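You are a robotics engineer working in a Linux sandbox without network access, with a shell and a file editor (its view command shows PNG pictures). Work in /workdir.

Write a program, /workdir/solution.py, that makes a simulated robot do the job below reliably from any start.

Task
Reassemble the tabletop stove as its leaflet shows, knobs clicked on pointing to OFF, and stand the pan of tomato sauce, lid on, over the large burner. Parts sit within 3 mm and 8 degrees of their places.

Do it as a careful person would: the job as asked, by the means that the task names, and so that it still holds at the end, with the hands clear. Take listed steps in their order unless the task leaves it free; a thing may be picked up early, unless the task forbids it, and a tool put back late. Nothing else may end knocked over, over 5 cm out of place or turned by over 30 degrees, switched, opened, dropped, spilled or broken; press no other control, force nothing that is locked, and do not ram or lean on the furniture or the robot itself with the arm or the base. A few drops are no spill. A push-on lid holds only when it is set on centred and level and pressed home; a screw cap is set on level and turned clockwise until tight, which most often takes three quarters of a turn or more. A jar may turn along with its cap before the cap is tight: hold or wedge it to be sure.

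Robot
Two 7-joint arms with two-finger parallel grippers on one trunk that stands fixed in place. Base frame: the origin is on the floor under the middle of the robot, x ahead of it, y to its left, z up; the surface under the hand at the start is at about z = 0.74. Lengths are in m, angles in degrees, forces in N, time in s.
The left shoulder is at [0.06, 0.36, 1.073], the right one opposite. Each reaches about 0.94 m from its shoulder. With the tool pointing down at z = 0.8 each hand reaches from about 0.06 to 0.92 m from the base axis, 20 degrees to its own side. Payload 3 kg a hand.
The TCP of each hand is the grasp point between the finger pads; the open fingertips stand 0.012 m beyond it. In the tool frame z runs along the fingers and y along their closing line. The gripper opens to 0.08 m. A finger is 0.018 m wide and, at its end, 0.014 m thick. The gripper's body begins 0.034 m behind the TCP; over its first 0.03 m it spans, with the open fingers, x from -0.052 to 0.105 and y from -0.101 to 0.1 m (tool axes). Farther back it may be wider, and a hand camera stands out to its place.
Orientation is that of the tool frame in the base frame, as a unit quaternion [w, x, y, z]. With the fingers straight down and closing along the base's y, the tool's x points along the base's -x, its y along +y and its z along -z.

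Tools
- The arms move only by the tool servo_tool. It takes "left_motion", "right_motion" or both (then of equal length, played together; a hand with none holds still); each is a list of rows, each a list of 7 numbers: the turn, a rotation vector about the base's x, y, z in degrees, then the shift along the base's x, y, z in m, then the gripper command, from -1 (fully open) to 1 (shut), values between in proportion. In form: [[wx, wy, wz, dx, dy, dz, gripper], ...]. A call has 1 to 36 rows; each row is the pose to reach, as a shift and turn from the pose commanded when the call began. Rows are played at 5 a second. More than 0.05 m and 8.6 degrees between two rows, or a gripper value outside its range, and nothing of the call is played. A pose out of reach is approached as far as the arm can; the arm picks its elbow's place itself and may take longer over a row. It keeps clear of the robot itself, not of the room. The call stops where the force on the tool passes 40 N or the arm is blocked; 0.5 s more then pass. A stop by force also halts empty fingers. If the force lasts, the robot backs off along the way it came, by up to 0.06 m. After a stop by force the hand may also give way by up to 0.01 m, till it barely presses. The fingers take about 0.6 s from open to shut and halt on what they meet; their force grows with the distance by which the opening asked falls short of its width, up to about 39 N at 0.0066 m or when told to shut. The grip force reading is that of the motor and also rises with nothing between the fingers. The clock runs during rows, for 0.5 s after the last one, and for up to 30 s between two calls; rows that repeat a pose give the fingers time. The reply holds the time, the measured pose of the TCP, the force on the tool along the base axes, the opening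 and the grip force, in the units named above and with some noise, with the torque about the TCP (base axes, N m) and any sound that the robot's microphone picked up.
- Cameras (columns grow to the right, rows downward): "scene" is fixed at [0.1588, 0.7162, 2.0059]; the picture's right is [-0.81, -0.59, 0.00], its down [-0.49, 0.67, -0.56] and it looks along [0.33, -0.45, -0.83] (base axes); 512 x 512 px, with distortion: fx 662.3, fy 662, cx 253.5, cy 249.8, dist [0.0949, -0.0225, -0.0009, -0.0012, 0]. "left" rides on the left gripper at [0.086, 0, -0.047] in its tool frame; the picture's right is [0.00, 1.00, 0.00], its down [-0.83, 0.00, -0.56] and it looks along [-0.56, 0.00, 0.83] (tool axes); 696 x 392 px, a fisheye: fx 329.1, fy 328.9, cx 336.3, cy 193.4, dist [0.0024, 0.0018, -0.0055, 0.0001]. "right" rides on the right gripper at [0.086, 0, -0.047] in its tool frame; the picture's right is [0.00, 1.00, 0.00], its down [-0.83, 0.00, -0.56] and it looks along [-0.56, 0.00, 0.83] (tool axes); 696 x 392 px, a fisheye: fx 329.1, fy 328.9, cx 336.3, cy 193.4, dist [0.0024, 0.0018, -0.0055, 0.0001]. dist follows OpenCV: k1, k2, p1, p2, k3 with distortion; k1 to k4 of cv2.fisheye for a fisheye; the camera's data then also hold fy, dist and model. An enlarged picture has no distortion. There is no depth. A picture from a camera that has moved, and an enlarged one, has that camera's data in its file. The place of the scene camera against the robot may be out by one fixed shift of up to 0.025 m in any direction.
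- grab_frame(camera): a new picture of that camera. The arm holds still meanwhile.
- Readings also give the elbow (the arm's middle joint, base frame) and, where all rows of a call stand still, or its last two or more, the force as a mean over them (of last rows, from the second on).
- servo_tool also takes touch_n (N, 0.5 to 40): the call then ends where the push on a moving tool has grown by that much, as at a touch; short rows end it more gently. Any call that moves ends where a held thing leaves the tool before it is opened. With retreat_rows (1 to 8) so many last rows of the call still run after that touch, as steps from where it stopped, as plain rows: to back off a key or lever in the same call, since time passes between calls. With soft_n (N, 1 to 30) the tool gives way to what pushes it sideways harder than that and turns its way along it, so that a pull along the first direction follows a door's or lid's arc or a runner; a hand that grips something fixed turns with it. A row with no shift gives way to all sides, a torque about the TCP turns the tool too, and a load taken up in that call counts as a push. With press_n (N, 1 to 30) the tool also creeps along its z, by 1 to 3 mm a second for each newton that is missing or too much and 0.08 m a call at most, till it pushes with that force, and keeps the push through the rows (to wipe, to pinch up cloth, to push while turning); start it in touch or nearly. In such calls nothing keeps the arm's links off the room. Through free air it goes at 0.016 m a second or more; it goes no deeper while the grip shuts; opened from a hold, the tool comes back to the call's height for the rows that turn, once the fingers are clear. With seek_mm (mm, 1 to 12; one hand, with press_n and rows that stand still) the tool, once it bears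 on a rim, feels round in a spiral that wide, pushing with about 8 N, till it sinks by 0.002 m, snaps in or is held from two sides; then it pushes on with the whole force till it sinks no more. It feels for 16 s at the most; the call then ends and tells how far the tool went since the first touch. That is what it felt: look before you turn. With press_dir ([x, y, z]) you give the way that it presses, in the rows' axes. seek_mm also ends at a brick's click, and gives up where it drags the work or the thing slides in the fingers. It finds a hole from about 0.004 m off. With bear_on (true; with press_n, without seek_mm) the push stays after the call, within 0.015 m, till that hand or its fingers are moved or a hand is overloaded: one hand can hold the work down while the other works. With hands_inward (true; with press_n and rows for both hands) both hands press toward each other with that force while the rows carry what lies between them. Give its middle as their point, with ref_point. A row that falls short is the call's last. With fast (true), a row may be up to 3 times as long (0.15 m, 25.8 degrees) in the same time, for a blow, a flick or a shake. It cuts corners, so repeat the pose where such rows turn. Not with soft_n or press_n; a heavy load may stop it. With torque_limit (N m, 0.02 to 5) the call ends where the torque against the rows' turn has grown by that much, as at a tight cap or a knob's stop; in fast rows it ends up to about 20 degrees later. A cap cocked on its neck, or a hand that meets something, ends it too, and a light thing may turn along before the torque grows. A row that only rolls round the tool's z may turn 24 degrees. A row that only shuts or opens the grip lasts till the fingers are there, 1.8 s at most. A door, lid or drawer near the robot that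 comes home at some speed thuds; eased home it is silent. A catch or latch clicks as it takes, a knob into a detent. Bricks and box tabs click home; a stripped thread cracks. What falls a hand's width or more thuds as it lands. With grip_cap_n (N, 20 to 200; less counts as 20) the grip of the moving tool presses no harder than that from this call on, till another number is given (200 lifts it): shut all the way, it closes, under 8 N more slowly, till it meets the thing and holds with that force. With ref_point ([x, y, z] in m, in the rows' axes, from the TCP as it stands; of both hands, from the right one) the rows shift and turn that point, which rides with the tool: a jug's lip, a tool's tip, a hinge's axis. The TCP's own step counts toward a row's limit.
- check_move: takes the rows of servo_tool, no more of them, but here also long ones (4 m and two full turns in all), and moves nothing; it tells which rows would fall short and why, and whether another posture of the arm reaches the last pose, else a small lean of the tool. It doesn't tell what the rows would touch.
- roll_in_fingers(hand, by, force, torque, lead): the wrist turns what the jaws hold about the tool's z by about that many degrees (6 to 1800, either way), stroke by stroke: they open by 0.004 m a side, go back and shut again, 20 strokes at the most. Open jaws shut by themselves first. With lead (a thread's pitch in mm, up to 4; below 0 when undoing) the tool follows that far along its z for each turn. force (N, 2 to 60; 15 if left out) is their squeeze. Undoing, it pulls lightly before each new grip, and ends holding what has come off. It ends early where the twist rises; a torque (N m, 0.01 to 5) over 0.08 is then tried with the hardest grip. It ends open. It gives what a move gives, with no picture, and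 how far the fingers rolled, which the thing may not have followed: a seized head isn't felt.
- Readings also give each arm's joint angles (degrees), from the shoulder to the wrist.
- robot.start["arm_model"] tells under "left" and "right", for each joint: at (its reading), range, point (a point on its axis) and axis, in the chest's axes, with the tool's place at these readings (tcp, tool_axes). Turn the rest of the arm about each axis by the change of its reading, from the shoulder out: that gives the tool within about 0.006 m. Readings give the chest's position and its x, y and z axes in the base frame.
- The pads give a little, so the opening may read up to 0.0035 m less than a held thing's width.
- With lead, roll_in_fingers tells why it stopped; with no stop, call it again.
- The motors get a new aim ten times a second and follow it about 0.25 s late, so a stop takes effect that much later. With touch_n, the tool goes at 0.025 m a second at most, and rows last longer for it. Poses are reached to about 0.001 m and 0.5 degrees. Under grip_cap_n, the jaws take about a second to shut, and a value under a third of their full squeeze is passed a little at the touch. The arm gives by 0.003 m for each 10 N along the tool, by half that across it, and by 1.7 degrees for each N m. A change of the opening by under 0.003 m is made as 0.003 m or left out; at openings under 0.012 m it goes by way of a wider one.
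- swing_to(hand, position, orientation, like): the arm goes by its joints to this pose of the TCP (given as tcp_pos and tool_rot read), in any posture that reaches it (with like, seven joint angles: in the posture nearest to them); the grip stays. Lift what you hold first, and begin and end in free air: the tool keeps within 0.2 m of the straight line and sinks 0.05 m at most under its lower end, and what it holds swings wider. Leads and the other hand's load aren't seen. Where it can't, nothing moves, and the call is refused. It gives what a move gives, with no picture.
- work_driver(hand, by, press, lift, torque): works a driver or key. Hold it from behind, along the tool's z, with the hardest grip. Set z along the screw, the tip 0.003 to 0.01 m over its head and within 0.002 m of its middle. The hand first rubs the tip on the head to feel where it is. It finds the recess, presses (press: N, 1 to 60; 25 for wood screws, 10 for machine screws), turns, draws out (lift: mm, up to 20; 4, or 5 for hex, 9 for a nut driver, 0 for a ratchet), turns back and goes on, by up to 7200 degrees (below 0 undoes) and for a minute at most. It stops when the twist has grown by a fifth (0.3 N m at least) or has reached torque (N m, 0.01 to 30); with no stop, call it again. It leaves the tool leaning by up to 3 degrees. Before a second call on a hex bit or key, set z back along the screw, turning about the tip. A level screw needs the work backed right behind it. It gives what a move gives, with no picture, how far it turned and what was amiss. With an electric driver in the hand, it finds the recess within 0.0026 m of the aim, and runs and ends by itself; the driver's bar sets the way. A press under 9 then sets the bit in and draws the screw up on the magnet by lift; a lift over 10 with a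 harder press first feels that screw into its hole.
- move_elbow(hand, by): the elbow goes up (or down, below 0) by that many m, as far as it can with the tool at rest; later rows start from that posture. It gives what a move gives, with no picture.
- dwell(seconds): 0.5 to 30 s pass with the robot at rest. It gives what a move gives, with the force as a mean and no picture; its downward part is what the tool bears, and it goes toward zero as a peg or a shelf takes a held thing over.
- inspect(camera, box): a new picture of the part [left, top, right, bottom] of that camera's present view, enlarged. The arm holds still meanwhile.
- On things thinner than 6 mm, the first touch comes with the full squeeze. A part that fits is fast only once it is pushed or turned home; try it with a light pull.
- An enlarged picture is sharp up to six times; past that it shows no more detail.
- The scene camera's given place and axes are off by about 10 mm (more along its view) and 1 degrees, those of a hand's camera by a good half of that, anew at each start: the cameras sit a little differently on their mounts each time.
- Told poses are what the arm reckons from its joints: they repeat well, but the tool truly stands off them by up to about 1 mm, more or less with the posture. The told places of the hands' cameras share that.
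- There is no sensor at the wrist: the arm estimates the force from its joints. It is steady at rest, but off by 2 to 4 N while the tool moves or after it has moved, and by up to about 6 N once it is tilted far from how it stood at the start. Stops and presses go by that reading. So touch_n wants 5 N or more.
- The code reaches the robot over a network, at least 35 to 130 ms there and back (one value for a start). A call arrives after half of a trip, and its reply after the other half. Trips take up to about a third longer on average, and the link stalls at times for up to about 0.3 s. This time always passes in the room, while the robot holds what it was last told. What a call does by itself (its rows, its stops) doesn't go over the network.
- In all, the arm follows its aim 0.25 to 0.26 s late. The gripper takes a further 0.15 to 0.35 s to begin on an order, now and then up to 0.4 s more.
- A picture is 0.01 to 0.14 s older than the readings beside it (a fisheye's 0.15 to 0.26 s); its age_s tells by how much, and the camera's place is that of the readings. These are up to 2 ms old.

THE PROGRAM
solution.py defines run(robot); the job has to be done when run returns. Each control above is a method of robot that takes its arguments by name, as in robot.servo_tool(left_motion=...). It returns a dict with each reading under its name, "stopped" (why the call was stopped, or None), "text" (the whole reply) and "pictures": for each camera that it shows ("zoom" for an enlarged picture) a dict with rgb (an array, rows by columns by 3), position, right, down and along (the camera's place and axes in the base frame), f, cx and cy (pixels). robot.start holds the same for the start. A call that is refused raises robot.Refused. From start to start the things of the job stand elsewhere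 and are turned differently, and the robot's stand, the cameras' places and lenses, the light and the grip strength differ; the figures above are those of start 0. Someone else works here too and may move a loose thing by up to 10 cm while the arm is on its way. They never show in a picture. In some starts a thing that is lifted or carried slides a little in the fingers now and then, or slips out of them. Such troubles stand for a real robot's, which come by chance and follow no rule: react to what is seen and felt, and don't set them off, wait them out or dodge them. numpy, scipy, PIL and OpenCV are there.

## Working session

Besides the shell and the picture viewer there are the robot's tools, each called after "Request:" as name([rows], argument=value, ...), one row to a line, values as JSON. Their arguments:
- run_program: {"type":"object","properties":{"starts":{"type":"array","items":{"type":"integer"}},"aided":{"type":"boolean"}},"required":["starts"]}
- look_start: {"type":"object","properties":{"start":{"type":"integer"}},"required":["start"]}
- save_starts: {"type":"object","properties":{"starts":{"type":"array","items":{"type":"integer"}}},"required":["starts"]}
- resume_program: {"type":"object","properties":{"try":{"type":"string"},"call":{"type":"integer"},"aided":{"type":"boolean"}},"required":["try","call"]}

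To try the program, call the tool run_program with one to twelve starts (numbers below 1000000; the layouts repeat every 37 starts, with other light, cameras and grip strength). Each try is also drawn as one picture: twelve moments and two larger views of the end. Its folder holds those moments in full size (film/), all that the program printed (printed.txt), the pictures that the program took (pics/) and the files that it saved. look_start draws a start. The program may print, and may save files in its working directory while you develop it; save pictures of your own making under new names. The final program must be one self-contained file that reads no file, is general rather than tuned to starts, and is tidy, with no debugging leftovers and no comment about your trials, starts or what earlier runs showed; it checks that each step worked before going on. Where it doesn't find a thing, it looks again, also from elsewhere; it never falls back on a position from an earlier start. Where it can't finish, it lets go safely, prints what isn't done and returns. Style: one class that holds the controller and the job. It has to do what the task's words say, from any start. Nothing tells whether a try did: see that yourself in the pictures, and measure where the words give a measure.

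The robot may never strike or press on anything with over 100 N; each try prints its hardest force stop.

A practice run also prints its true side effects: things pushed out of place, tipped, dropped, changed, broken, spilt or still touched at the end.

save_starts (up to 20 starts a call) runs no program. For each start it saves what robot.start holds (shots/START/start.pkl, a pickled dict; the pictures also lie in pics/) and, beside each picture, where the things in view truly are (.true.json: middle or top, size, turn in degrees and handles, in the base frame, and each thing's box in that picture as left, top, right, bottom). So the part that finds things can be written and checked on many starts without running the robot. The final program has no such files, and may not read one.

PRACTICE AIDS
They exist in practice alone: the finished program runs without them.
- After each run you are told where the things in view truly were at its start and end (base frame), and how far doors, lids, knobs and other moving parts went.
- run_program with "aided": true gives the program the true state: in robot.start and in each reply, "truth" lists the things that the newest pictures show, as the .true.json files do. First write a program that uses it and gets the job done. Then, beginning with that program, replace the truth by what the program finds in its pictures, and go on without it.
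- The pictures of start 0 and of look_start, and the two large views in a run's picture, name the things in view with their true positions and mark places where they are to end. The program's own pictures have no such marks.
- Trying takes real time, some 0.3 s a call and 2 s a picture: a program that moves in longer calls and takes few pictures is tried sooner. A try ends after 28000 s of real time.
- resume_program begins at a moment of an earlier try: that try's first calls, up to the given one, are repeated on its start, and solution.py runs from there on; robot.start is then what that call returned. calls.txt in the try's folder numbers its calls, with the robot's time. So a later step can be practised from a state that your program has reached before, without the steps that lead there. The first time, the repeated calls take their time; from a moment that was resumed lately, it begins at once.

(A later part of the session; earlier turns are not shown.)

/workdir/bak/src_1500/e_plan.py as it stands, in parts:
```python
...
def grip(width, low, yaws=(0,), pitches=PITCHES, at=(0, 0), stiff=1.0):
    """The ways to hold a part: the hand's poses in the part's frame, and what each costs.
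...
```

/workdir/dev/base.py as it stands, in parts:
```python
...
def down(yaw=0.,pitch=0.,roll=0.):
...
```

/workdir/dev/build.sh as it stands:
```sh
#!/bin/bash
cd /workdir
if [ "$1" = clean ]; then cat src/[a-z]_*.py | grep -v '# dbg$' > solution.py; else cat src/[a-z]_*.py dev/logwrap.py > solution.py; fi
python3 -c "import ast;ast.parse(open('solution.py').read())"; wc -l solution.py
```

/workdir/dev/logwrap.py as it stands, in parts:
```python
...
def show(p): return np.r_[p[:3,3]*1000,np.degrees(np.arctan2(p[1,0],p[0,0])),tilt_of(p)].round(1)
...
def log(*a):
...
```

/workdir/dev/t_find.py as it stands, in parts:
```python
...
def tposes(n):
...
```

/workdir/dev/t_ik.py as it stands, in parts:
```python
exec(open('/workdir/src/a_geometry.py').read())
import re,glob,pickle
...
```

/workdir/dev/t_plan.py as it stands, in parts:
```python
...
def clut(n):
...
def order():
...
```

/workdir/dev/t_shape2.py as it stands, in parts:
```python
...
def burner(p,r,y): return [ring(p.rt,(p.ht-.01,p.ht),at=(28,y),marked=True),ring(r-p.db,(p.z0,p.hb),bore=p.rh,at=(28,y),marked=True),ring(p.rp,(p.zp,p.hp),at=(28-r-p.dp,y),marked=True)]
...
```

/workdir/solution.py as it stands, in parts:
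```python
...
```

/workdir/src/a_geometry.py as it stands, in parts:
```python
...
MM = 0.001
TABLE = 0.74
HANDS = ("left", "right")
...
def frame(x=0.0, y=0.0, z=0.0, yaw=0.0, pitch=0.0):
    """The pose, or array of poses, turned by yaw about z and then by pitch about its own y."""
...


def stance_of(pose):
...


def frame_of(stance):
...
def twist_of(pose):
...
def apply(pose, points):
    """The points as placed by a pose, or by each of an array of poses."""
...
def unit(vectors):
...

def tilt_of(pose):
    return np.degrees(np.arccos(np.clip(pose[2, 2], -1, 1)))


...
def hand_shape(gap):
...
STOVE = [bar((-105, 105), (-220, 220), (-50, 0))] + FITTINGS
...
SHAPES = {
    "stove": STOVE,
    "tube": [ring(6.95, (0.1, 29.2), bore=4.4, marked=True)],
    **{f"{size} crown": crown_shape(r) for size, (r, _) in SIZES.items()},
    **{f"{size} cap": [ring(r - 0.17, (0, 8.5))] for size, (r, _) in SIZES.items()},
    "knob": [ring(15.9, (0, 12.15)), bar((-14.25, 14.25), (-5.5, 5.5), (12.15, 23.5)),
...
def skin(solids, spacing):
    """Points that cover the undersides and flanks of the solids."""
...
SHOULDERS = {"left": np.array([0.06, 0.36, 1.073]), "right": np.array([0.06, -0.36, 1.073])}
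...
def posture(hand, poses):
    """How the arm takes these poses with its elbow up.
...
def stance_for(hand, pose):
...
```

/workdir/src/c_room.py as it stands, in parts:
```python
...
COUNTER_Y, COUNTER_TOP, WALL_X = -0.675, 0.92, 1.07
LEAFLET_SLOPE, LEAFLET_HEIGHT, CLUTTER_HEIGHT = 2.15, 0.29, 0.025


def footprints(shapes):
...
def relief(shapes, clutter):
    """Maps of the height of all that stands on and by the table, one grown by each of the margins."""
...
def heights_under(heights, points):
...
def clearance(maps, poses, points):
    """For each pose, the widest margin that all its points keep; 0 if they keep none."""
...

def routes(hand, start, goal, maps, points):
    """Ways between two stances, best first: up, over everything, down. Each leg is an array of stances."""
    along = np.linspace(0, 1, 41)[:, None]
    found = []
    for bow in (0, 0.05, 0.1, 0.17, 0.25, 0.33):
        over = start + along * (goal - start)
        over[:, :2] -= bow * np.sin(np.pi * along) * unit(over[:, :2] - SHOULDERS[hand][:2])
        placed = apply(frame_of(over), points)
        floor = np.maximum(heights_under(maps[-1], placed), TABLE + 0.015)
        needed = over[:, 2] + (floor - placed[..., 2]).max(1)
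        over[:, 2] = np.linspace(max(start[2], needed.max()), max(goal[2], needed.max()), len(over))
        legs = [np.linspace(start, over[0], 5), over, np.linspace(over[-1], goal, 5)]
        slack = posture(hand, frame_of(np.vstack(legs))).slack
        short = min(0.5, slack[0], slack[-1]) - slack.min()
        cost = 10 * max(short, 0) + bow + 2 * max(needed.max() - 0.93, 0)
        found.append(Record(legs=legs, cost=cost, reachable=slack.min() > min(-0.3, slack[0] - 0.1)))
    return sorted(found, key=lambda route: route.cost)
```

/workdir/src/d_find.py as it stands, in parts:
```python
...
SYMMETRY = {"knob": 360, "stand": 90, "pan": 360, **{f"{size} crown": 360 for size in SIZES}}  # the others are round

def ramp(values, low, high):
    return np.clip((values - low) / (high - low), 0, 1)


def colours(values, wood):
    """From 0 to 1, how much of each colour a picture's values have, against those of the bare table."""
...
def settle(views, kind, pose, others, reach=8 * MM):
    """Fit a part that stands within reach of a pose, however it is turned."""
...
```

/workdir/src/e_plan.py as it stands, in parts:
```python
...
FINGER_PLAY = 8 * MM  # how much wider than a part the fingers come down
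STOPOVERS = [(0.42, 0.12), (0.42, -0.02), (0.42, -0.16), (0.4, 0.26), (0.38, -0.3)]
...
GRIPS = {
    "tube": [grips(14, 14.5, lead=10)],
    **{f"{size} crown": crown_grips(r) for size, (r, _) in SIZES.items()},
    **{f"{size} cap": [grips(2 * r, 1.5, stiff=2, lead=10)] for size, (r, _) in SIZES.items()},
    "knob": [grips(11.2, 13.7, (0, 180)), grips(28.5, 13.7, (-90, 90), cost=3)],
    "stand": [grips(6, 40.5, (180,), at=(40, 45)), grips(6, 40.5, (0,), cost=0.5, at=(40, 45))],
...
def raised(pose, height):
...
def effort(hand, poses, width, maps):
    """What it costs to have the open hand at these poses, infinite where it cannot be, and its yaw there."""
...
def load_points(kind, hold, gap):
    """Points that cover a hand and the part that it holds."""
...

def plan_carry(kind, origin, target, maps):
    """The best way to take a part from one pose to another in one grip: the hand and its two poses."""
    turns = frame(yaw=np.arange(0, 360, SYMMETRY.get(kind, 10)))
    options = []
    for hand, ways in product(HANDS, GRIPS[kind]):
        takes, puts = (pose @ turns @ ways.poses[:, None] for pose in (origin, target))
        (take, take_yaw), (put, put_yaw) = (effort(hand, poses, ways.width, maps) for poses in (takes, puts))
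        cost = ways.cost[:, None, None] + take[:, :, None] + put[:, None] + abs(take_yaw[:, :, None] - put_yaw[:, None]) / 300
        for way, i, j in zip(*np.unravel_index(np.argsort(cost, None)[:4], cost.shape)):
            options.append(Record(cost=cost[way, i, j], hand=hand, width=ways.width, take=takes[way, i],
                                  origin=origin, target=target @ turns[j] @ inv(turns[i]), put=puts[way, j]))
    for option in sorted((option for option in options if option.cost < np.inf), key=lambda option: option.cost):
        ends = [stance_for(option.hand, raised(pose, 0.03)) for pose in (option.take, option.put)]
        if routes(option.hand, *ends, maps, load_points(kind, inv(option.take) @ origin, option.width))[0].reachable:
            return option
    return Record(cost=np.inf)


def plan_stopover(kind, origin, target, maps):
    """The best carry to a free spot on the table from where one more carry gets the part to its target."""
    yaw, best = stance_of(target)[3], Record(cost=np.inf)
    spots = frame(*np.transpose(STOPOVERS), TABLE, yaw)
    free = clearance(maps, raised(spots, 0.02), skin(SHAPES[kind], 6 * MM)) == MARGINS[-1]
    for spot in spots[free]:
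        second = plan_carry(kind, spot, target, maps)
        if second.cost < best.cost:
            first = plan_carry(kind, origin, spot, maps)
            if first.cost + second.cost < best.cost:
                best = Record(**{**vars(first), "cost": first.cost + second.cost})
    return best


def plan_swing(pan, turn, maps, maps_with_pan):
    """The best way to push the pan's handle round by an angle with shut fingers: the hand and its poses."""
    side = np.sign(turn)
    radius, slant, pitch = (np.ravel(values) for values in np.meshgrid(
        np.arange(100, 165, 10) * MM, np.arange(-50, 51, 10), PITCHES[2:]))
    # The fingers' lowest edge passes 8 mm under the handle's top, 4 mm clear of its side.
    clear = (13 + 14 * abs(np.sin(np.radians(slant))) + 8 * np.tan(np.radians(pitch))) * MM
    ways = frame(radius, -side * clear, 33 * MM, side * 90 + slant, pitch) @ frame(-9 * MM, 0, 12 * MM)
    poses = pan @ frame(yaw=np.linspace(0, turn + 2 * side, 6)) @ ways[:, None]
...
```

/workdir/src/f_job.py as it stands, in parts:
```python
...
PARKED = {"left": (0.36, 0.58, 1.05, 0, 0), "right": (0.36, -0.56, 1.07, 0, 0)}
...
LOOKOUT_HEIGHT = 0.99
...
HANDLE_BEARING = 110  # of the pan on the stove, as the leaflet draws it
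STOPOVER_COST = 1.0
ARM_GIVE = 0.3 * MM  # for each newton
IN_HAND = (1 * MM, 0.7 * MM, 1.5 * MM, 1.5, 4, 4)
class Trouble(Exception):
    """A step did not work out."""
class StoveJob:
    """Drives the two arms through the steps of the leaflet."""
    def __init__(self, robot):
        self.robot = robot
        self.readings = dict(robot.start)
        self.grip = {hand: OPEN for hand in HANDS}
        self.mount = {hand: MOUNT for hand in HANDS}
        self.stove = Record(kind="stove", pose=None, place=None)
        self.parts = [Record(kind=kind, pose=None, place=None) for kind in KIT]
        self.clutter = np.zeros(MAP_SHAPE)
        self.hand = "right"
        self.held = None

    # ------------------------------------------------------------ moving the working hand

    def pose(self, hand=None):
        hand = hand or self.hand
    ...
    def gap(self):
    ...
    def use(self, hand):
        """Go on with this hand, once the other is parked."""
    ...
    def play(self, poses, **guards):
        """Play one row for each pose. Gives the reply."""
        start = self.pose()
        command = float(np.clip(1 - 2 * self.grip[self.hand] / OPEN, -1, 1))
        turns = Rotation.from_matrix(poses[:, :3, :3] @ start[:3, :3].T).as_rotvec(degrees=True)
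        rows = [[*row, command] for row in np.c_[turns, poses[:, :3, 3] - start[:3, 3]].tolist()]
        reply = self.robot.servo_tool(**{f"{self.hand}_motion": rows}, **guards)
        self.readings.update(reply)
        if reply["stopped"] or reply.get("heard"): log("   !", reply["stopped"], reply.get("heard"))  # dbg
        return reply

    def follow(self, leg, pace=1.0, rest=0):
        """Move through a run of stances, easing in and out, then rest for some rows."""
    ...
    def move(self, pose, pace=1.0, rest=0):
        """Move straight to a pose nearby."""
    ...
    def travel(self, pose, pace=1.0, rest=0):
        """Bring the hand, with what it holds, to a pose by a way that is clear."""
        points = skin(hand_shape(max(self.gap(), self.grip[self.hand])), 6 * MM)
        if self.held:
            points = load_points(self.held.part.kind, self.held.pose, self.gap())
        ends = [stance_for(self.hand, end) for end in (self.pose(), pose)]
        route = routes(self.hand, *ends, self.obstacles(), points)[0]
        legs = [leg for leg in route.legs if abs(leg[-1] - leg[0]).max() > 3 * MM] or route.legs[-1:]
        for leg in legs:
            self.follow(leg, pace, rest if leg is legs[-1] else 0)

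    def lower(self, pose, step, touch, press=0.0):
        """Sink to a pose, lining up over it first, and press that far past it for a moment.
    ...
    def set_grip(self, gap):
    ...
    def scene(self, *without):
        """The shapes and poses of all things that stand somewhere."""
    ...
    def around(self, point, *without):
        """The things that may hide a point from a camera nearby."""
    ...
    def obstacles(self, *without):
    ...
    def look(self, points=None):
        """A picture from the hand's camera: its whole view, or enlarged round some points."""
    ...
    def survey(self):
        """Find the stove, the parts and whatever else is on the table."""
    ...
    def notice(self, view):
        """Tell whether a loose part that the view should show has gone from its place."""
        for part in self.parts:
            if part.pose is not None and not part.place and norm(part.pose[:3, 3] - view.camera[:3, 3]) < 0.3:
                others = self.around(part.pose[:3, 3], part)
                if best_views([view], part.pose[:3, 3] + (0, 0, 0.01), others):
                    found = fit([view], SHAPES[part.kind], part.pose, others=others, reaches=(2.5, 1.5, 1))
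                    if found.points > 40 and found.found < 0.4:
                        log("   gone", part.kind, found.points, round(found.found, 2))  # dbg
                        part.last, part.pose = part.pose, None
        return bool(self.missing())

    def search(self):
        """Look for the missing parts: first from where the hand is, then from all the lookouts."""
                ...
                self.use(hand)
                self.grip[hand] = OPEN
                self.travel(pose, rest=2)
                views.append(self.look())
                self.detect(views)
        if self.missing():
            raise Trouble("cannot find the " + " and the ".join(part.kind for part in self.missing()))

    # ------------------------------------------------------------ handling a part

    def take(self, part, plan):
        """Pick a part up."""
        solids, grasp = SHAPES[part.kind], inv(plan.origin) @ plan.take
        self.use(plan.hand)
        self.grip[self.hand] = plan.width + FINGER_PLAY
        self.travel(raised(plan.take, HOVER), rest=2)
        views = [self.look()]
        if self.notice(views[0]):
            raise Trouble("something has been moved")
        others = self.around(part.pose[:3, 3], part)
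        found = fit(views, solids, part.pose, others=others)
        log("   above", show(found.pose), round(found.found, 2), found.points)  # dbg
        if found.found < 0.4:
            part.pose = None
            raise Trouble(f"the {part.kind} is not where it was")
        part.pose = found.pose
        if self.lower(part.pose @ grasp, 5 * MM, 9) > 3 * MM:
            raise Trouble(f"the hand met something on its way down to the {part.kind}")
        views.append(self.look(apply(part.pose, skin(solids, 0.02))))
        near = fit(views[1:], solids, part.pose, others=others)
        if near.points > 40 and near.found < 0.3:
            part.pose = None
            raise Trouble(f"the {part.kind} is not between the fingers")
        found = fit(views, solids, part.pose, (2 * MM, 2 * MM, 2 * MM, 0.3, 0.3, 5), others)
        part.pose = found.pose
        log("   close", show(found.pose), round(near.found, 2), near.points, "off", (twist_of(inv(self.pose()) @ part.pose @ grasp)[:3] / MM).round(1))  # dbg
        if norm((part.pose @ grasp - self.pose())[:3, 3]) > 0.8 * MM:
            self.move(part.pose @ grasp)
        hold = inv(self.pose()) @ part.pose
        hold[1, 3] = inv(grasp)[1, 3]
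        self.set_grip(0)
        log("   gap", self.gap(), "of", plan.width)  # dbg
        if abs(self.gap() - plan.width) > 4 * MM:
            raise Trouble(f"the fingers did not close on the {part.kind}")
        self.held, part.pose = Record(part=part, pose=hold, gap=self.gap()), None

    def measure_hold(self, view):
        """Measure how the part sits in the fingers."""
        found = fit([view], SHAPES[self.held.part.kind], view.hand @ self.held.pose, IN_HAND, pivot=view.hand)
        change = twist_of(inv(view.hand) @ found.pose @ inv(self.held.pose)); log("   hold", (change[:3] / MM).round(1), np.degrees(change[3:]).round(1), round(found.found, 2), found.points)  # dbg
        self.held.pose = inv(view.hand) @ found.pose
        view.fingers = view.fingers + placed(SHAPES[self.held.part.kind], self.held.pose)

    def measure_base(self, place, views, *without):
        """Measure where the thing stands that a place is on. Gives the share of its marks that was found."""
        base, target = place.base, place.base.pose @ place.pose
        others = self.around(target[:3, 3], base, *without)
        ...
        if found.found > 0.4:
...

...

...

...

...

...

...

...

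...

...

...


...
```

Request:
resume_program(try="011_start1", call=183, aided=true)

```text
start 1: the program ran to its end; ended at 385 s after 3 calls; force stops 0; side effects: hb crown1 is still touched; picture: runs/012_start1/film.png
truly, at the start (base frame, m): tabletop stove middle [0.587, -0.126, 0.779], turned -90.0 degrees; mixer tube middle [0.737, 0.037, 0.755], turned -78.0 degrees; large burner crown middle [0.714, 0.334, 0.749], turned -74.0 degrees; large flame cap middle [0.788, -0.137, 0.745], turned -103.0 degrees; pan stand middle [0.611, 0.186, 0.766], turned -84.0 degrees; mixer tube middle [0.782, 0.076, 0.755], turned -111.0 degrees; medium burner crown middle [0.905, 0.33, 0.749], turned -125.0 degrees; medium flame cap middle [0.77, -0.238, 0.745], turned -71.0 degrees; pan stand middle [0.833, 0.191, 0.766], turned -69.0 degrees; mixer tube middle [0.825, -0.066, 0.755], turned -92.0 degrees; small burner crown middle [0.739, 0.434, 0.749], turned -54.0 degrees; small flame cap middle [0.794, -0.308, 0.745], turned -90.0 degrees; pan stand middle [0.568, 0.349, 0.766], turned -88.0 degrees; small sauce pan middle [0.881, -0.492, 0.762], turned -107.0 degrees; pan lid middle [0.684, -0.444, 0.759], turned -92.0 degrees; control knob middle [0.552, -0.39, 0.752], turned -47.0 degrees
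truly, at the end (base frame, m): tabletop stove middle [0.587, -0.126, 0.779], turned -90.0 degrees; mixer tube middle [0.617, -0.271, 0.809], turned -77.0 degrees; large burner crown middle [0.61, 0.019, 0.815], turned -90.0 degrees; large flame cap middle [0.788, -0.137, 0.745], turned -103.0 degrees; pan stand middle [0.611, 0.186, 0.766], turned -84.0 degrees; mixer tube middle [0.615, -0.127, 0.809], turned -83.0 degrees; medium burner crown middle [0.61, -0.128, 0.816], turned -91.0 degrees; medium flame cap middle [0.77, -0.238, 0.745], turned -71.0 degrees; pan stand middle [0.91, 0.22, 0.766], turned -72.0 degrees; mixer tube middle [0.613, 0.019, 0.809], turned -102.0 degrees; small burner crown middle [0.613, -0.271, 0.815], turned -90.0 degrees; small flame cap middle [0.794, -0.308, 0.745], turned -90.0 degrees; pan stand middle [0.568, 0.349, 0.766], turned -88.0 degrees; small sauce pan middle [0.881, -0.492, 0.762], turned -107.0 degrees; pan lid middle [0.684, -0.444, 0.759], turned -92.0 degrees; control knob middle [0.552, -0.39, 0.752], turned -47.0 degrees
start 366.0 [0.6164, -0.1267, 0.838] [-0.034, -0.005, 0.999, -0.002] [-0.1, 0.0, -0.8] 0.0494 stopped in row 9 (left hand): the force on the tool changed by as much as was asked; the commanded pose now lies on the row's line, as far along as the tool got None
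seek 384.1 [0.617, -0.1277, 0.8208] [-0.03, -0.038, 0.999, 0.003] [1.3, 1.6, 6.9] 0.0492 None None
['time_s: 384.1', 'the left tool went since the first touch: [0.0004, -0.0016, -0.0003]']
['stopped', 'text', 'time_s', 'the left tool went since the first touch', 'truth', 'pictures']
still 385.3 [0.6169, -0.1277, 0.8208] [-0.03, -0.038, 0.999, 0.003] [1.0, 1.8, 7.0] 0.0492 None None
tabletop stove [0.587, -0.126, 0.779] -90.0 0
mixer tube [0.617, -0.271, 0.809] -77.0 0
large burner crown [0.61, 0.019, 0.815] -90.0 0
mixer tube [0.615, -0.127, 0.809] -83.0 0
medium burner crown [0.61, -0.128, 0.816] -91.0 0
mixer tube [0.613, 0.019, 0.809] -102.0 0
small burner crown [0.613, -0.271, 0.815] -90.0 0
```

```bash
cd /workdir && python3 - <<'EOF'
import re
p='src/c_room.py'; s=open(p).read()
i=s.index('def routes(')
s=s[:i]+'''def routes(hand, start, goal, maps, points):
    """Ways between two stances: up, over everything, down. Each leg is an array of stances.

    The ways bow toward the shoulder by different amounts, and turn the hand over different stretches.
    """
    along = np.linspace(0, 1, 41)[:, None]
    for (early, late), bow in product(TURN_STRETCHES, (0, 0.05, 0.1, 0.17, 0.25, 0.33)):
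        over = start + (goal - start) * np.c_[along, along, along, ramp(along, early, late), along]
        over[:, :2] -= bow * np.sin(np.pi * along) * unit(over[:, :2] - SHOULDERS[hand][:2])
        placed = apply(frame_of(over), points)
        floor = np.maximum(heights_under(maps[-1], placed), TABLE + 0.015)
        needed = over[:, 2] + (floor - placed[..., 2]).max(1)
        over[:, 2] = np.linspace(max(start[2], needed.max()), max(goal[2], needed.max()), len(over))
        legs = [np.linspace(start, over[0], 5), over, np.linspace(over[-1], goal, 5)]
        slack = posture(hand, frame_of(np.vstack(legs))).slack
        short = min(0.5, slack[0], slack[-1]) - slack.min()
        cost = 10 * max(short, 0) + bow + 2 * max(needed.max() - 0.93, 0) + 0.1 * (1 - late + early)
        yield Record(legs=legs, cost=cost, reachable=slack.min() > min(-0.3, slack[0] - 0.1))


def best_route(*request):
    found = []
    for route in routes(*request):
        found.append(route)
        if len(found) % 6 == 0 and min(route.cost for route in found) < 0.5:
            break
    return min(found, key=lambda route: route.cost)
'''
s=s.replace('''LEAFLET_SLOPE, LEAFLET_HEIGHT, CLUTTER_HEIGHT = 2.15, 0.29, 0.025
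''','''LEAFLET_SLOPE, LEAFLET_HEIGHT, CLUTTER_HEIGHT = 2.15, 0.29, 0.025
TURN_STRETCHES = ((0, 1), (0.15, 0.85), (0.3, 0.7), (0.1, 0.6), (0.4, 0.9))
''')
open(p,'w').write(s)

p='src/d_find.py'; s=open(p).read()
r='''def ramp(values, low, high):
    return np.clip((values - low) / (high - low), 0, 1)


'''
s=s.replace(r,''); open(p,'w').write(s)
p='src/a_geometry.py'; s=open(p).read()
s=s.replace('def tilt_of(pose):',r+'def tilt_of(pose):'); open(p,'w').write(s)

p='src/e_plan.py'; s=open(p).read()
i=s.index('def plan_carry(')
s=s[:i]+'''def plan_carry(kind, origin, target, maps):
    """The best way to take a part from one pose to another in one grip: the hand and its two poses."""
    turns = frame(yaw=np.arange(0, 360, SYMMETRY.get(kind, 10)))
    options = []
    for hand, ways in product(HANDS, GRIPS[kind]):
        takes, puts = (pose @ turns @ ways.poses[:, None] for pose in (origin, target))
        (take, take_yaw), (put, put_yaw) = (effort(hand, poses, ways.width, maps) for poses in (takes, puts))
        cost = ways.cost[:, None, None] + take[:, :, None] + put[:, None] + abs(take_yaw[:, :, None] - put_yaw[:, None]) / 200
        cost += norm(target[:3, 3] - origin[:3, 3])
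        for way, i, j in zip(*np.unravel_index(np.argsort(cost, None)[:4], cost.shape)):
            options.append(Record(cost=cost[way, i, j], hand=hand, width=ways.width, take=takes[way, i],
                                  origin=origin, target=target @ turns[j] @ inv(turns[i]), put=puts[way, j]))
    for option in sorted((option for option in options if option.cost < np.inf), key=lambda option: option.cost):
        ends = [stance_for(option.hand, raised(pose, 0.03)) for pose in (option.take, option.put)]
        if best_route(option.hand, *ends, maps, load_points(kind, inv(option.take) @ origin, option.width)).reachable:
            return option
    return Record(cost=np.inf)


def plan_stopover(kind, origin, target, spots, maps):
    """The best carry to one of the spots from where one more carry gets the part to its target."""
    best = Record(cost=np.inf)
    for spot in spots:
        second = plan_carry(kind, spot, target, maps)
        if second.cost < best.cost:
            first = plan_carry(kind, origin, spot, maps)
            if first.cost + second.cost < best.cost:
                best = Record(**{**vars(first), "cost": first.cost + second.cost})
    return best


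def handle_turn(pan, maps):
    """By how much the pan had best be turned where it stands for a hand to take it."""
    turns, (ways,) = np.arange(-60, 61, 3), GRIPS["pan"]
    poses = pan @ frame(yaw=turns) @ ways.poses[0]
    cost = np.min([effort(hand, poses, ways.width, maps)[0] for hand in HANDS], 0) + abs(turns) / 60 + 0.8 * (turns != 0)
    return turns[cost.argmin()] if cost.min() < np.inf else 0


def plan_swing(pan, turn, maps, maps_with_pan):
    """The best way to push the pan's handle round by an angle with shut fingers: the hand and its poses."""
    side = np.sign(turn)
    radius, slant, pitch = (np.ravel(values) for values in np.meshgrid(
        np.arange(90, 165, 10) * MM, np.arange(-50, 51, 10), np.arange(1, 41, 3)))
    # The fingers' lowest edge passes 8 mm under the handle's top, 4 mm clear of its side.
    clear = (13 + 14 * abs(np.sin(np.radians(slant))) + 8 * np.tan(np.radians(pitch))) * MM
    ways = frame(radius, -side * clear, 33 * MM, side * 90 + slant, pitch) @ frame(-9 * MM, 0, 12 * MM)
    poses = pan @ frame(yaw=np.linspace(0, turn + 2 * side, 6)) @ ways[:, None]
    best = Record(cost=np.inf)
    for hand in HANDS:
        cost, yaw = effort(hand, poses, -FINGER_PLAY, maps)
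        cost = cost.max(1) + 15 * (0.16 - radius) + abs(slant) / 40 + pitch / 50
        cost[abs(np.diff(yaw)).max(1) > 90] = np.inf
        cost[clearance(maps_with_pan, raised(poses[:, 0], 8 * MM), skin(hand_shape(0), 4 * MM)) == 0] = np.inf
        if cost.min() < best.cost:
            best = Record(cost=cost.min(), hand=hand, poses=poses[cost.argmin()])
    return best
'''
open(p,'w').write(s)
EOF
cat > dev/t_swing.py <<'EOF'
from t_pan import *
for n in map(int,sys.argv[1:]):
    t0=time.time()
    T=tposes(n); stove=[p for k,p in T if k=='stove'][0]; CL=clut(n); pan=[p for k,p in T if k=='pan'][0]
    sh=[(STOVE,stove)]+[(SHAPES[k],stove@l) for k,l in order()]+[(SHAPES[k],p) for k,p in T if k=='lid']
    maps=relief(sh,CL); m2=relief(sh+[(SHAPES['pan'],pan)],CL)
    t=handle_turn(pan,maps); o=plan_swing(pan,t,maps,m2) if t else Record(cost=0)
    pan2=pan@frame(-0.018)@frame(yaw=t)@frame(0.018)
    tg=stove@frame(0.028,0.145,0.052,110)
    d=plan_carry('pan',pan2,tg,maps)
    spots=[stove@frame(0.028,0,0.052,a) for a in (80,95,110,125)]
    so=plan_stopover('pan',pan2,tg,spots,maps)
    so2=plan_stopover('pan',pan2,tg,[frame(x,y,TABLE,a) for x,y in STOPOVERS for a in (80,95,110,125)],maps)
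    f=lambda o: f"{o.cost:.1f} {show(o.target)[[0,1,3]].round() if o.cost<99 else ''}"
    print(n,show(pan)[[0,1,3]].round(),t,'swing',round(o.cost,1),'again',handle_turn(pan2,maps),'| tgt',show(tg)[[0,1,3]].round(),'direct',round(d.cost,1),'stand',f(so),'table',f(so2),f'{time.time()-t0:.0f}s',flush=True)
EOF
(python3 dev/t_swing.py $(seq 0 18) > /tmp/a.txt & python3 dev/t_swing.py $(seq 19 36) > /tmp/b.txt; wait); cat /tmp/a.txt /tmp/b.txt
```

```text
0 [ 847. -435.  -96.] -27 swing 1.2 again 0 | tgt [651.  28. 106.] direct 3.3 stand 2.9 [ 641. -117.   91.] table 4.0 [ 420. -160.  110.] 6s
1 [ 897. -440. -107.] -18 swing 1.5 again 0 | tgt [615.  19. 110.] direct 2.1 stand 2.4 [ 615. -126.   80.] table 2.7 [420. -20. 110.] 6s
2 [ 916. -441. -114.] -15 swing 1.3 again 0 | tgt [628.  32. 106.] direct 2.3 stand 2.7 [ 618. -113.   76.] table 3.0 [420. -20. 110.] 5s
3 [ 826. -457.  -91.] -39 swing 1.5 again 0 | tgt [642.  30. 114.] direct 2.2 stand 2.5 [ 652. -115.   84.] table 2.8 [ 420. -160.  110.] 5s
4 [ 884. -458.  -90.] -42 swing 2.7 again 0 | tgt [632.  38. 103.] direct inf stand 2.8 [ 615. -106.   73.] table inf  3s
5 [ 888. -436. -102.] -21 swing 1.6 again 0 | tgt [663.  42. 107.] direct inf stand 2.7 [ 655. -102.   92.] table inf  4s
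6 [ 855. -454.  -88.] -42 swing 2.0 again 0 | tgt [629.  35. 104.] direct 3.1 stand 2.7 [ 614. -109.   74.] table 3.8 [420. -20. 110.] 5s
7 [ 859. -433. -100.] -24 swing 1.2 again 0 | tgt [679.  39. 104.] direct inf stand 2.5 [ 664. -105.   89.] table 3.7 [420. -20.  80.] 5s
8 [ 853. -452.  -92.] -36 swing 1.6 again 0 | tgt [647.  19. 111.] direct 2.2 stand 2.5 [ 650. -126.   81.] table 2.8 [ 420. -160.  110.] 5s
9 [ 884. -466. -110.] -30 swing 1.7 again 0 | tgt [635.  29. 114.] direct 2.2 stand 2.6 [ 645. -116.   84.] table 2.9 [ 420. -160.  110.] 5s
10 [ 863. -455.  -97.] -33 swing 1.6 again 0 | tgt [645.  29. 109.] direct 2.3 stand 2.7 [ 642. -115.   79.] table 3.0 [ 420. -160.  110.] 6s
11 [ 852. -462.  -93.] -42 swing 1.7 again 0 | tgt [608.  43. 114.] direct 2.3 stand 2.6 [ 618. -102.   84.] table 3.0 [ 420. -160.  125.] 4s
12 [ 899. -448. -115.] -15 swing 1.3 again 0 | tgt [625.  44. 109.] direct 2.2 stand 2.6 [ 622. -100.   79.] table 3.0 [420. 120. 110.] 5s
13 [ 892. -443. -108.] -21 swing 1.4 again 0 | tgt [637.  49. 109.] direct 3.0 stand 3.1 [634. -95.  79.] table 3.7 [ 420. -160.  110.] 5s
14 [ 907. -444. -100.] -27 swing 2.7 again 0 | tgt [611.  29. 111.] direct 2.1 stand 2.4 [ 614. -116.   96.] table 2.7 [420. -20. 110.] 5s
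15 [ 893. -437. -109.] -15 swing 1.3 again 0 | tgt [641.  46. 109.] direct 3.0 stand 3.1 [638. -98.  79.] table 3.7 [ 420. -160.  110.] 6s
16 [ 878. -426. -102.] -18 swing 1.2 again 0 | tgt [622.  39. 115.] direct 2.0 stand 2.4 [ 635. -106.   85.] table 2.7 [420. -20. 110.] 6s
17 [ 838. -468.  -97.] -39 swing 1.5 again 0 | tgt [618.  19. 111.] direct 2.3 stand 2.6 [ 621. -126.   81.] table 2.9 [420. -20. 110.] 5s
18 [ 822. -450.  -90.] -36 swing 1.4 again 0 | tgt [613.  41. 116.] direct 2.2 stand 2.5 [ 628. -103.  101.] table 2.8 [420. -20. 110.] 5s
19 [ 924. -451. -114.] -18 swing 1.7 again 0 | tgt [642.  48. 109.] direct 3.3 stand 3.2 [639. -96.  94.] table 4.0 [ 420. -160.  110.] 5s
20 [ 910. -455.  -94.] -42 swing 3.7 again 0 | tgt [645.  38. 105.] direct inf stand 2.8 [ 632. -106.   90.] table inf  3s
21 [ 900. -434. -109.] -15 swing 1.2 again 0 | tgt [646.  40. 112.] direct 2.2 stand 2.5 [ 651. -105.   97.] table 2.8 [ 420. -160.  110.] 5s
22 [ 875. -445. -110.] -18 swing 1.2 again 0 | tgt [617.  35. 112.] direct 2.1 stand 2.4 [ 622. -110.   82.] table 2.7 [420. -20. 110.] 6s
23 [ 846. -460.  -99.] -33 swing 1.5 again 0 | tgt [675.  28. 111.] direct 3.3 stand 3.3 [ 678. -117.   96.] table 4.0 [ 420. -160.   95.] 5s
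24 [ 865. -448.  -90.] -36 swing 1.9 again 0 | tgt [662.  17. 108.] direct 2.6 stand 3.0 [ 657. -128.   93.] table 3.3 [ 420. -160.  110.] 6s
25 [ 839. -451.  -94.] -36 swing 1.3 again 0 | tgt [660.  42. 113.] direct 2.6 stand 3.0 [ 668. -103.   98.] table 3.2 [ 420. -160.   95.] 5s
26 [ 854. -439.  -97.] -30 swing 1.2 again 0 | tgt [600.  27. 118.] direct 2.2 stand 2.5 [ 620. -116.   88.] table 2.8 [420. -20. 110.] 6s
27 [ 818. -453.  -91.] -36 swing 1.4 again 0 | tgt [607.  21. 116.] direct 2.2 stand 2.5 [ 622. -123.   86.] table 2.8 [420. -20. 110.] 4s
28 [ 906. -454. -122.] -12 swing 1.2 again 0 | tgt [650.  48. 113.] direct 2.5 stand 2.9 [658. -97.  98.] table 3.2 [ 420. -160.  110.] 6s
29 [ 871. -444. -101.] -27 swing 1.4 again 0 | tgt [674.  29. 110.] direct inf stand 3.0 [ 674. -116.   95.] table inf  4s
30 [ 827. -453.  -91.] -36 swing 1.4 again 0 | tgt [633.  51. 109.] direct 3.0 stand 3.2 [630. -93.  79.] table 3.6 [ 420. -160.  110.] 5s
31 [ 918. -438. -112.] -18 swing 1.5 again 0 | tgt [674.  43. 106.] direct inf stand 2.7 [ 664. -102.   91.] table inf  3s
32 [ 902. -469.  -99.] -42 swing 2.9 again 0 | tgt [670.  20. 111.] direct 2.6 stand 3.0 [ 673. -125.  111.] table 3.3 [ 420. -160.   95.] 5s
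33 [ 870. -444. -101.] -27 swing 1.4 again 0 | tgt [635.  45. 116.] direct 2.1 stand 2.4 [650. -99.  86.] table 2.7 [ 420. -160.  110.] 6s
34 [ 908. -454. -109.] -27 swing 2.0 again 0 | tgt [613.  30. 112.] direct 2.1 stand 2.5 [ 618. -115.   97.] table 2.8 [420. -20. 110.] 5s
35 [ 863. -442. -106.] -21 swing 1.1 again 0 | tgt [631.  46. 107.] direct 3.1 stand 3.0 [623. -98.  77.] table 3.8 [420. -20. 110.] 6s
36 [ 920. -442. -117.] -12 swing 1.3 again 0 | tgt [643.  38. 106.] direct inf stand 2.9 [ 633. -107.   91.] table inf  4s
```

```bash
cd /workdir && python3 - <<'EOF'
p='src/f_job.py'; s=open(p).read()
s=s.replace('''STOPOVER_COST = 1.0
''','''PAN_SEAT = 52  # mm over the stove's top
STOPOVER_COST = 1.0
SETBACKS = 10  # how many a step may have
''')
s=s.replace('''        self.held = None

    # ---''','''        self.held = None
        self.sounds = ""
        self.doing = "finding the parts"

    # ---''',1)
s=s.replace('''        self.readings.update(reply)
        if reply["stopped"] or''','''        self.readings.update(reply)
        self.sounds += str(reply.get("heard", ""))
        if reply["stopped"] or''')
s=s.replace("route = routes(self.hand, *ends, self.obstacles(), points)[0]","route = best_route(self.hand, *ends, self.obstacles(), points)")
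s=s.replace("part.last, part.pose = part.pose, None","part.pose = None")
i=s.index("    # ------------------------------------------------------------ handling a part")
s=s[:i]+'''    # ------------------------------------------------------------ handling a part

    def approach(self, part, hand, pose, gap):
        """Bring a hand over its pose at a part and see that the part is there. Gives the view."""
        self.use(hand)
        self.grip[hand] = gap
        self.travel(raised(pose, HOVER), rest=2)
        view = self.look()
        if self.notice(view):
            raise Trouble("something has been moved")
        found = fit([view], SHAPES[part.kind], part.pose, others=self.around(part.pose[:3, 3], part))
        log("   above", show(found.pose), round(found.found, 2), found.points)  # dbg
        if found.found < 0.4:
            part.pose = None
            raise Trouble(f"the {part.kind} is not where it was")
        part.pose = found.pose
        return view

    def take(self, part, plan):
        """Pick a part up."""
        solids, grasp = SHAPES[part.kind], inv(plan.origin) @ plan.take
        views = [self.approach(part, plan.hand, plan.take, plan.width + FINGER_PLAY)]
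        others = self.around(part.pose[:3, 3], part)
        if self.lower(part.pose @ grasp, 5 * MM, 9) > 3 * MM:
            raise Trouble(f"the hand met something on its way down to the {part.kind}")
        views.append(self.look(apply(part.pose, skin(solids, 0.02))))
        near = fit(views[1:], solids, part.pose, others=others)
        if near.points > 40 and near.found < 0.3:
            part.pose = None
            raise Trouble(f"the {part.kind} is not between the fingers")
        part.pose = fit(views, solids, part.pose, (2 * MM, 2 * MM, 2 * MM, 0.3, 0.3, 5), others).pose
        log("   close", show(part.pose), round(near.found, 2), near.points, "off", (twist_of(inv(self.pose()) @ part.pose @ grasp)[:3] / MM).round(1))  # dbg
        if norm((part.pose @ grasp - self.pose())[:3, 3]) > 0.8 * MM:
            self.move(part.pose @ grasp)
        hold = inv(self.pose()) @ part.pose
        hold[1, 3] = inv(grasp)[1, 3]
        self.set_grip(0)
        log("   gap", self.gap(), "of", plan.width)  # dbg
        if abs(self.gap() - plan.width) > 4 * MM:
            raise Trouble(f"the fingers did not close on the {part.kind}")
        self.held = Record(part=part, pose=hold, gap=self.gap(), origin=part.pose, pace=0.45 if part.kind == "pan" else 0.9)
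        part.pose = None
        self.move(raised(self.pose(), 0.02), self.held.pace / 3)

    def look_at_load(self, *also):
        """Look at the held part, and at some points near it, and measure how it sits in the fingers."""
        solids = SHAPES[self.held.part.kind]
        view = self.look(np.vstack([apply(self.pose() @ self.held.pose, skin(solids, 0.02)), *also]))
        found = fit([view], solids, view.hand @ self.held.pose, IN_HAND, pivot=view.hand)
        change = twist_of(inv(view.hand) @ found.pose @ inv(self.held.pose)); log("   hold", (change[:3] / MM).round(1), np.degrees(change[3:]).round(1), round(found.found, 2), found.points)  # dbg
        self.held.pose = inv(view.hand) @ found.pose
        view.fingers = view.fingers + placed(solids, self.held.pose)
        return view

    def marks(self, place):
        return apply(place.base.pose, skin(place.marks, 0.02))

    def measure_base(self, place, views):
        """Measure where the thing stands that a place is on, if the views show enough of it."""
        base, target = place.base, place.base.pose @ place.pose
        others = self.around(target[:3, 3], base)
        found = fit(views, place.marks, base.pose, (2 * MM, 2 * MM, 1 * MM, 0.05, 0.05, 0.2), others, pivot=target)
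        log("   base", ((found.pose @ place.pose - target)[:3, 3] / MM).round(1), round(found.found, 2), found.points)  # dbg
        if found.points < 60:
            return
        if found.found < 0.35:
            raise Trouble(f"the place for the {place.kind} is not where it was")
        for part in self.parts:
            if part.place and base is self.stove:
                part.pose = found.pose @ inv(base.pose) @ part.pose
        base.pose = found.pose

    def hand_for(self, target):
        """The pose of the hand that has the held part at a target."""
        turned = frame(0, 0, 0, *stance_of(target @ inv(self.held.pose))[3:])
        return frame(*target[:3, 3] - apply(turned, self.held.pose[:3, 3])) @ turned

    def let_go(self):
        """Open the fingers a little and rise clear of what was between them."""
        if self.held:
            self.held.part.pose, self.held = self.pose() @ self.held.pose, None
        self.set_grip(self.gap() + FINGER_PLAY)
        self.move(raised(self.pose(), 0.02), 0.2)
        self.move(raised(self.pose(), HOVER - 0.02), rest=2)

    def set_down(self, spot):
        """Stand the held part on a free spot and let go."""
        part = self.held.part
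        self.travel(raised(self.hand_for(spot), 0.012), self.held.pace, rest=2)
        self.look_at_load()
        if self.lower(self.hand_for(spot), 1.5 * MM, 9, 1.5 * MM) > 8 * MM:
            raise Trouble(f"something is in the way of the {part.kind}")
        self.let_go()
        part.pose = frame(*part.pose[:2, 3], spot[2, 3], stance_of(part.pose)[3])

    def slide_in(self, goal):
        """Lower the held part into its place; if it catches on a rim, try again and then feel for the way in."""
        for attempt in range(3):
            if self.lower(goal, 1.5 * MM, 12, 1 * MM) < 3 * MM:
                return
            if attempt == 1:
                self.play(np.tile(self.pose(), (3, 1, 1)), press_n=9, seek_mm=2.5, press_dir=[0, 0, -1])
            self.move(raised(self.pose(), 3 * MM), 0.2)
        raise Trouble(f"the {self.held.part.kind} does not go into its place")

    def click_on(self, goal):
        """Push the held knob home, no harder than it takes to hear it snap."""
        for force in (20, 26, 32):
            if "snap" not in self.sounds:
                self.lower(goal, 1.5 * MM, force, (force + 10) * ARM_GIVE)
        if "snap" not in self.sounds:
            raise Trouble("the knob does not click on")

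    def put(self, place, target):
        """Set the held part into its place and let go."""
        part, seat, views, self.sounds = self.held.part, inv(place.base.pose) @ target, [], ""
        self.travel(raised(self.hand_for(target), place.depth + 0.04), self.held.pace, rest=2)
        views.append(self.look_at_load(self.marks(place)))
        self.measure_base(place, views)
        self.move(raised(self.hand_for(place.base.pose @ seat), place.depth + 0.005), self.held.pace / 3, rest=2)
        views.append(self.look_at_load(self.marks(place)))
        self.measure_base(place, views)
        goal = self.hand_for(place.base.pose @ seat)
        self.slide_in(goal)
        if part.kind == "knob":
            self.click_on(goal)
        self.let_go()
        self.check(part, place, seat)

    def check(self, part, place, seat):
        """See whether a part sits in its place, and if so count it as fitted."""
        solids = SHAPES[part.kind]
        view = self.look(np.vstack([apply(part.pose, skin(solids, 0.02)), self.marks(place)]))
        self.measure_base(place, [view])
        target = place.base.pose @ seat
        found = fit([view], solids, target, (3 * MM, 3 * MM, 0.5 * MM, 2, 2, 5), self.around(target[:3, 3], part))
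        error = twist_of(inv(target) @ found.pose)
        log("   CHECK", part.kind, (error[:3] / MM).round(1), np.degrees(error[3:]).round(1), round(found.found, 2), found.points)  # dbg
        part.pose = found.pose
        if found.found < 0.4 or norm(error[:3]) > 2 * MM or norm(error[3:]) > np.radians(4.5):
            raise Trouble(f"the {part.kind} does not sit right")
        part.place, place.part = place, part

    def turn_handle(self, pan):
        """Push the pan's handle round till a hand can take it."""
        maps = self.obstacles(pan)
        turn = handle_turn(pan.pose, maps)
        while turn:
            plan = plan_swing(pan.pose, turn, maps, self.obstacles())
            log("swing", show(pan.pose), turn, round(plan.cost, 1))  # dbg
            if plan.cost < np.inf:
                break
            turn -= 3 * np.sign(turn)
        else:
            return False
        sweep = inv(pan.pose) @ plan.poses
        self.approach(pan, plan.hand, plan.poses[0], 0)
        sweep = stance_for(self.hand, pan.pose @ sweep)
        if self.lower(frame_of(sweep[0]), 5 * MM, 9) > 3 * MM:
            raise Trouble("the hand met something on its way down to the pan's handle")
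        self.follow(sweep, 0.2)
        self.follow(np.array([sweep[-1], (sweep[-1] + sweep[-2]) / 2]), 0.2)
        self.move(raised(self.pose(), HOVER), 0.5, rest=2)
        guess, pan.pose = pan.pose @ frame(-0.018, yaw=turn) @ frame(0.018), None
        found = settle([self.look()], "pan", guess, self.scene(), 0.02)
        log("   swung", show(found.pose), "guess", show(guess), round(found.found, 2), found.points)  # dbg
        if found.found < 0.4:
            raise Trouble("the pan is not where it should be")
        pan.pose = found.pose
        return True

    # ------------------------------------------------------------ the steps

    def leaflet(self):
        """The leaflet's steps one by one, each as the places that it fills.

        A place lies on a base and is known by marks on it; its part slides in over a depth.
        """
        def on_stove(kind, size, height, depth, yaw=0):
            x, marks = (SPINDLE_X, SPINDLES) if kind == "knob" else (BURNER_X, BURNERS)
            return Record(kind=kind, base=self.stove, marks=marks[size], depth=depth * MM, part=None,
                          pose=frame(x * MM, SIZES[size][1] * MM, height * MM, yaw))

        def on_part(kind, below, height, depth):
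            return Record(kind=kind, base=below.part, marks=SHAPES[below.kind], depth=depth * MM, part=None, pose=frame(z=height * MM))

        yield (tubes := [on_stove("tube", size, 3.8, 12) for size in SIZES])
        crowns = [on_stove(f"{size} crown", size, 16, 18) for size in SIZES]
        for crown, tube in zip(crowns, tubes):
            crown.pose[:2, 3] = (crown.pose + inv(self.stove.pose) @ tube.part.pose)[:2, 3] / 2
        yield crowns
        yield [on_part(f"{size} cap", crown, 14, 5) for size, crown in zip(SIZES, crowns)]
        yield [on_stove("knob", size, 2, 12) for size in SIZES]
        yield [on_stove("stand", size, 0, 5) for size in SIZES]
        yield [pan := on_stove("pan", "large", PAN_SEAT, 3, HANDLE_BEARING)]
        yield [on_part("lid", pan, 40.3, 5)]

    def free_spots(self, part, yaws):
        """Where a part can stand for a while: on the table or, the pan, over the middle burner."""
        spots = [(x, y, TABLE) for x, y in STOPOVERS]
        if part.kind == "pan":
            spots.append(apply(self.stove.pose, np.array([BURNER_X, 0, PAN_SEAT]) * MM))
        spots = np.array([frame(*spot, yaw) for spot in spots for yaw in yaws])
        return spots[clearance(self.obstacles(part), raised(spots, 0.02), skin(SHAPES[part.kind], 6 * MM)) == MARGINS[-1]]

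    def choose(self, places):
        """Which part to carry next, to which place (none for a stopover), and how."""
        parts = [part for part in self.parts if not part.place and any(part.kind == place.kind for place in places)]
        plans = np.full((len(parts), len(places)), Record(cost=np.inf))
        for i, part in enumerate(parts):
            maps = self.obstacles(part)
            for j, place in enumerate(places):
                if place.kind == part.kind:
                    plans[i, j] = plan_carry(part.kind, part.pose, place.base.pose @ place.pose, maps)
        cost = np.array([[min(plan.cost, 20) + 100 * (part.kind != place.kind) for plan, place in zip(row, places)]
                         for row, part in zip(plans, parts)])
        i, j = min(zip(*linear_sum_assignment(cost)), key=lambda at: cost[at] + (getattr(plans[at], "hand", None) != self.hand))
        part, place, plan = parts[i], places[j], plans[i, j]
        if plan.cost > 5:
            target = place.base.pose @ place.pose
            turns = (0, -15, -30) if part.kind == "pan" else (0, 45, -45) if "crown" in part.kind else (0,)
            spots = self.free_spots(part, np.add(turns, stance_of(target)[3]))
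            other = plan_stopover(part.kind, part.pose, target, spots, self.obstacles(part))
            if other.cost + STOPOVER_COST < plan.cost:
                place, plan = None, other
        if plan.cost == np.inf:
            raise Trouble(f"there is no way to carry the {part.kind}")
        log(f"{self.readings['time_s']:.0f}s", part.kind, show(part.pose), "->", "place" if place else "stopover", plan.hand, stance_of(plan.take)[3:].round(), stance_of(plan.put).round(3), round(plan.cost, 1))  # dbg
        return part, place, plan

    def free_hand(self):
        """After a setback: stand whatever is still held on a free spot, and rise clear."""
        if self.held:
            part, maps = self.held.part, self.obstacles()
            spots = self.free_spots(part, stance_of(self.pose() @ self.held.pose)[3] + np.arange(0, 360, 30))
            spots = np.array([self.held.origin, *spots])
            cost, yaw = effort(self.hand, spots @ inv(self.held.pose), self.gap(), maps)
            cost += abs(yaw - stance_for(self.hand, self.pose())[3]) / 200 + norm(spots[:, :3, 3] - self.pose()[:3, 3], axis=1)
            self.move(raised(self.pose(), 0.02), 0.2)
            self.set_down(spots[cost.argmin()])
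        elif self.pose()[2, 3] < LOOKOUT_HEIGHT - HOVER:
            self.let_go()

    def advance(self, places):
        """Make one move toward filling the places."""
        self.search()
        if places[0].kind == "pan" and self.turn_handle(next(part for part in self.parts if part.kind == "pan")):
            return
        part, place, plan = self.choose(places)
        if place and part.kind == "pan":
            self.use(plan.hand)
            self.travel(raised(plan.put, 0.02), rest=2)
            self.measure_base(place, [self.look(self.marks(place))])
            plan.target = place.base.pose @ place.pose
        self.take(part, plan)
        if place:
            self.put(place, plan.target)
        else:
            self.set_down(plan.target)

    def run(self):
        self.survey()
        for step in self.leaflet():
            setbacks, troubled = 0, False
            while places := [place for place in step if not place.part]:
                try:
                    if troubled:
                        self.free_hand()
                    troubled = False
                    self.advance(places)
                except Trouble as trouble:
                    log("TROUBLE", trouble)  # dbg
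                    setbacks, troubled = setbacks + 1, True
                    if setbacks > 3:
                        raise
        self.travel(frame(*PARKED[self.hand]))


def run(robot):
    StoveJob(robot).run()
'''
open(p,'w').write(s)
EOF
dev/build.sh; python3 -m pyflakes solution.py 2>/dev/null | head
```

```text
1319 solution.py
```

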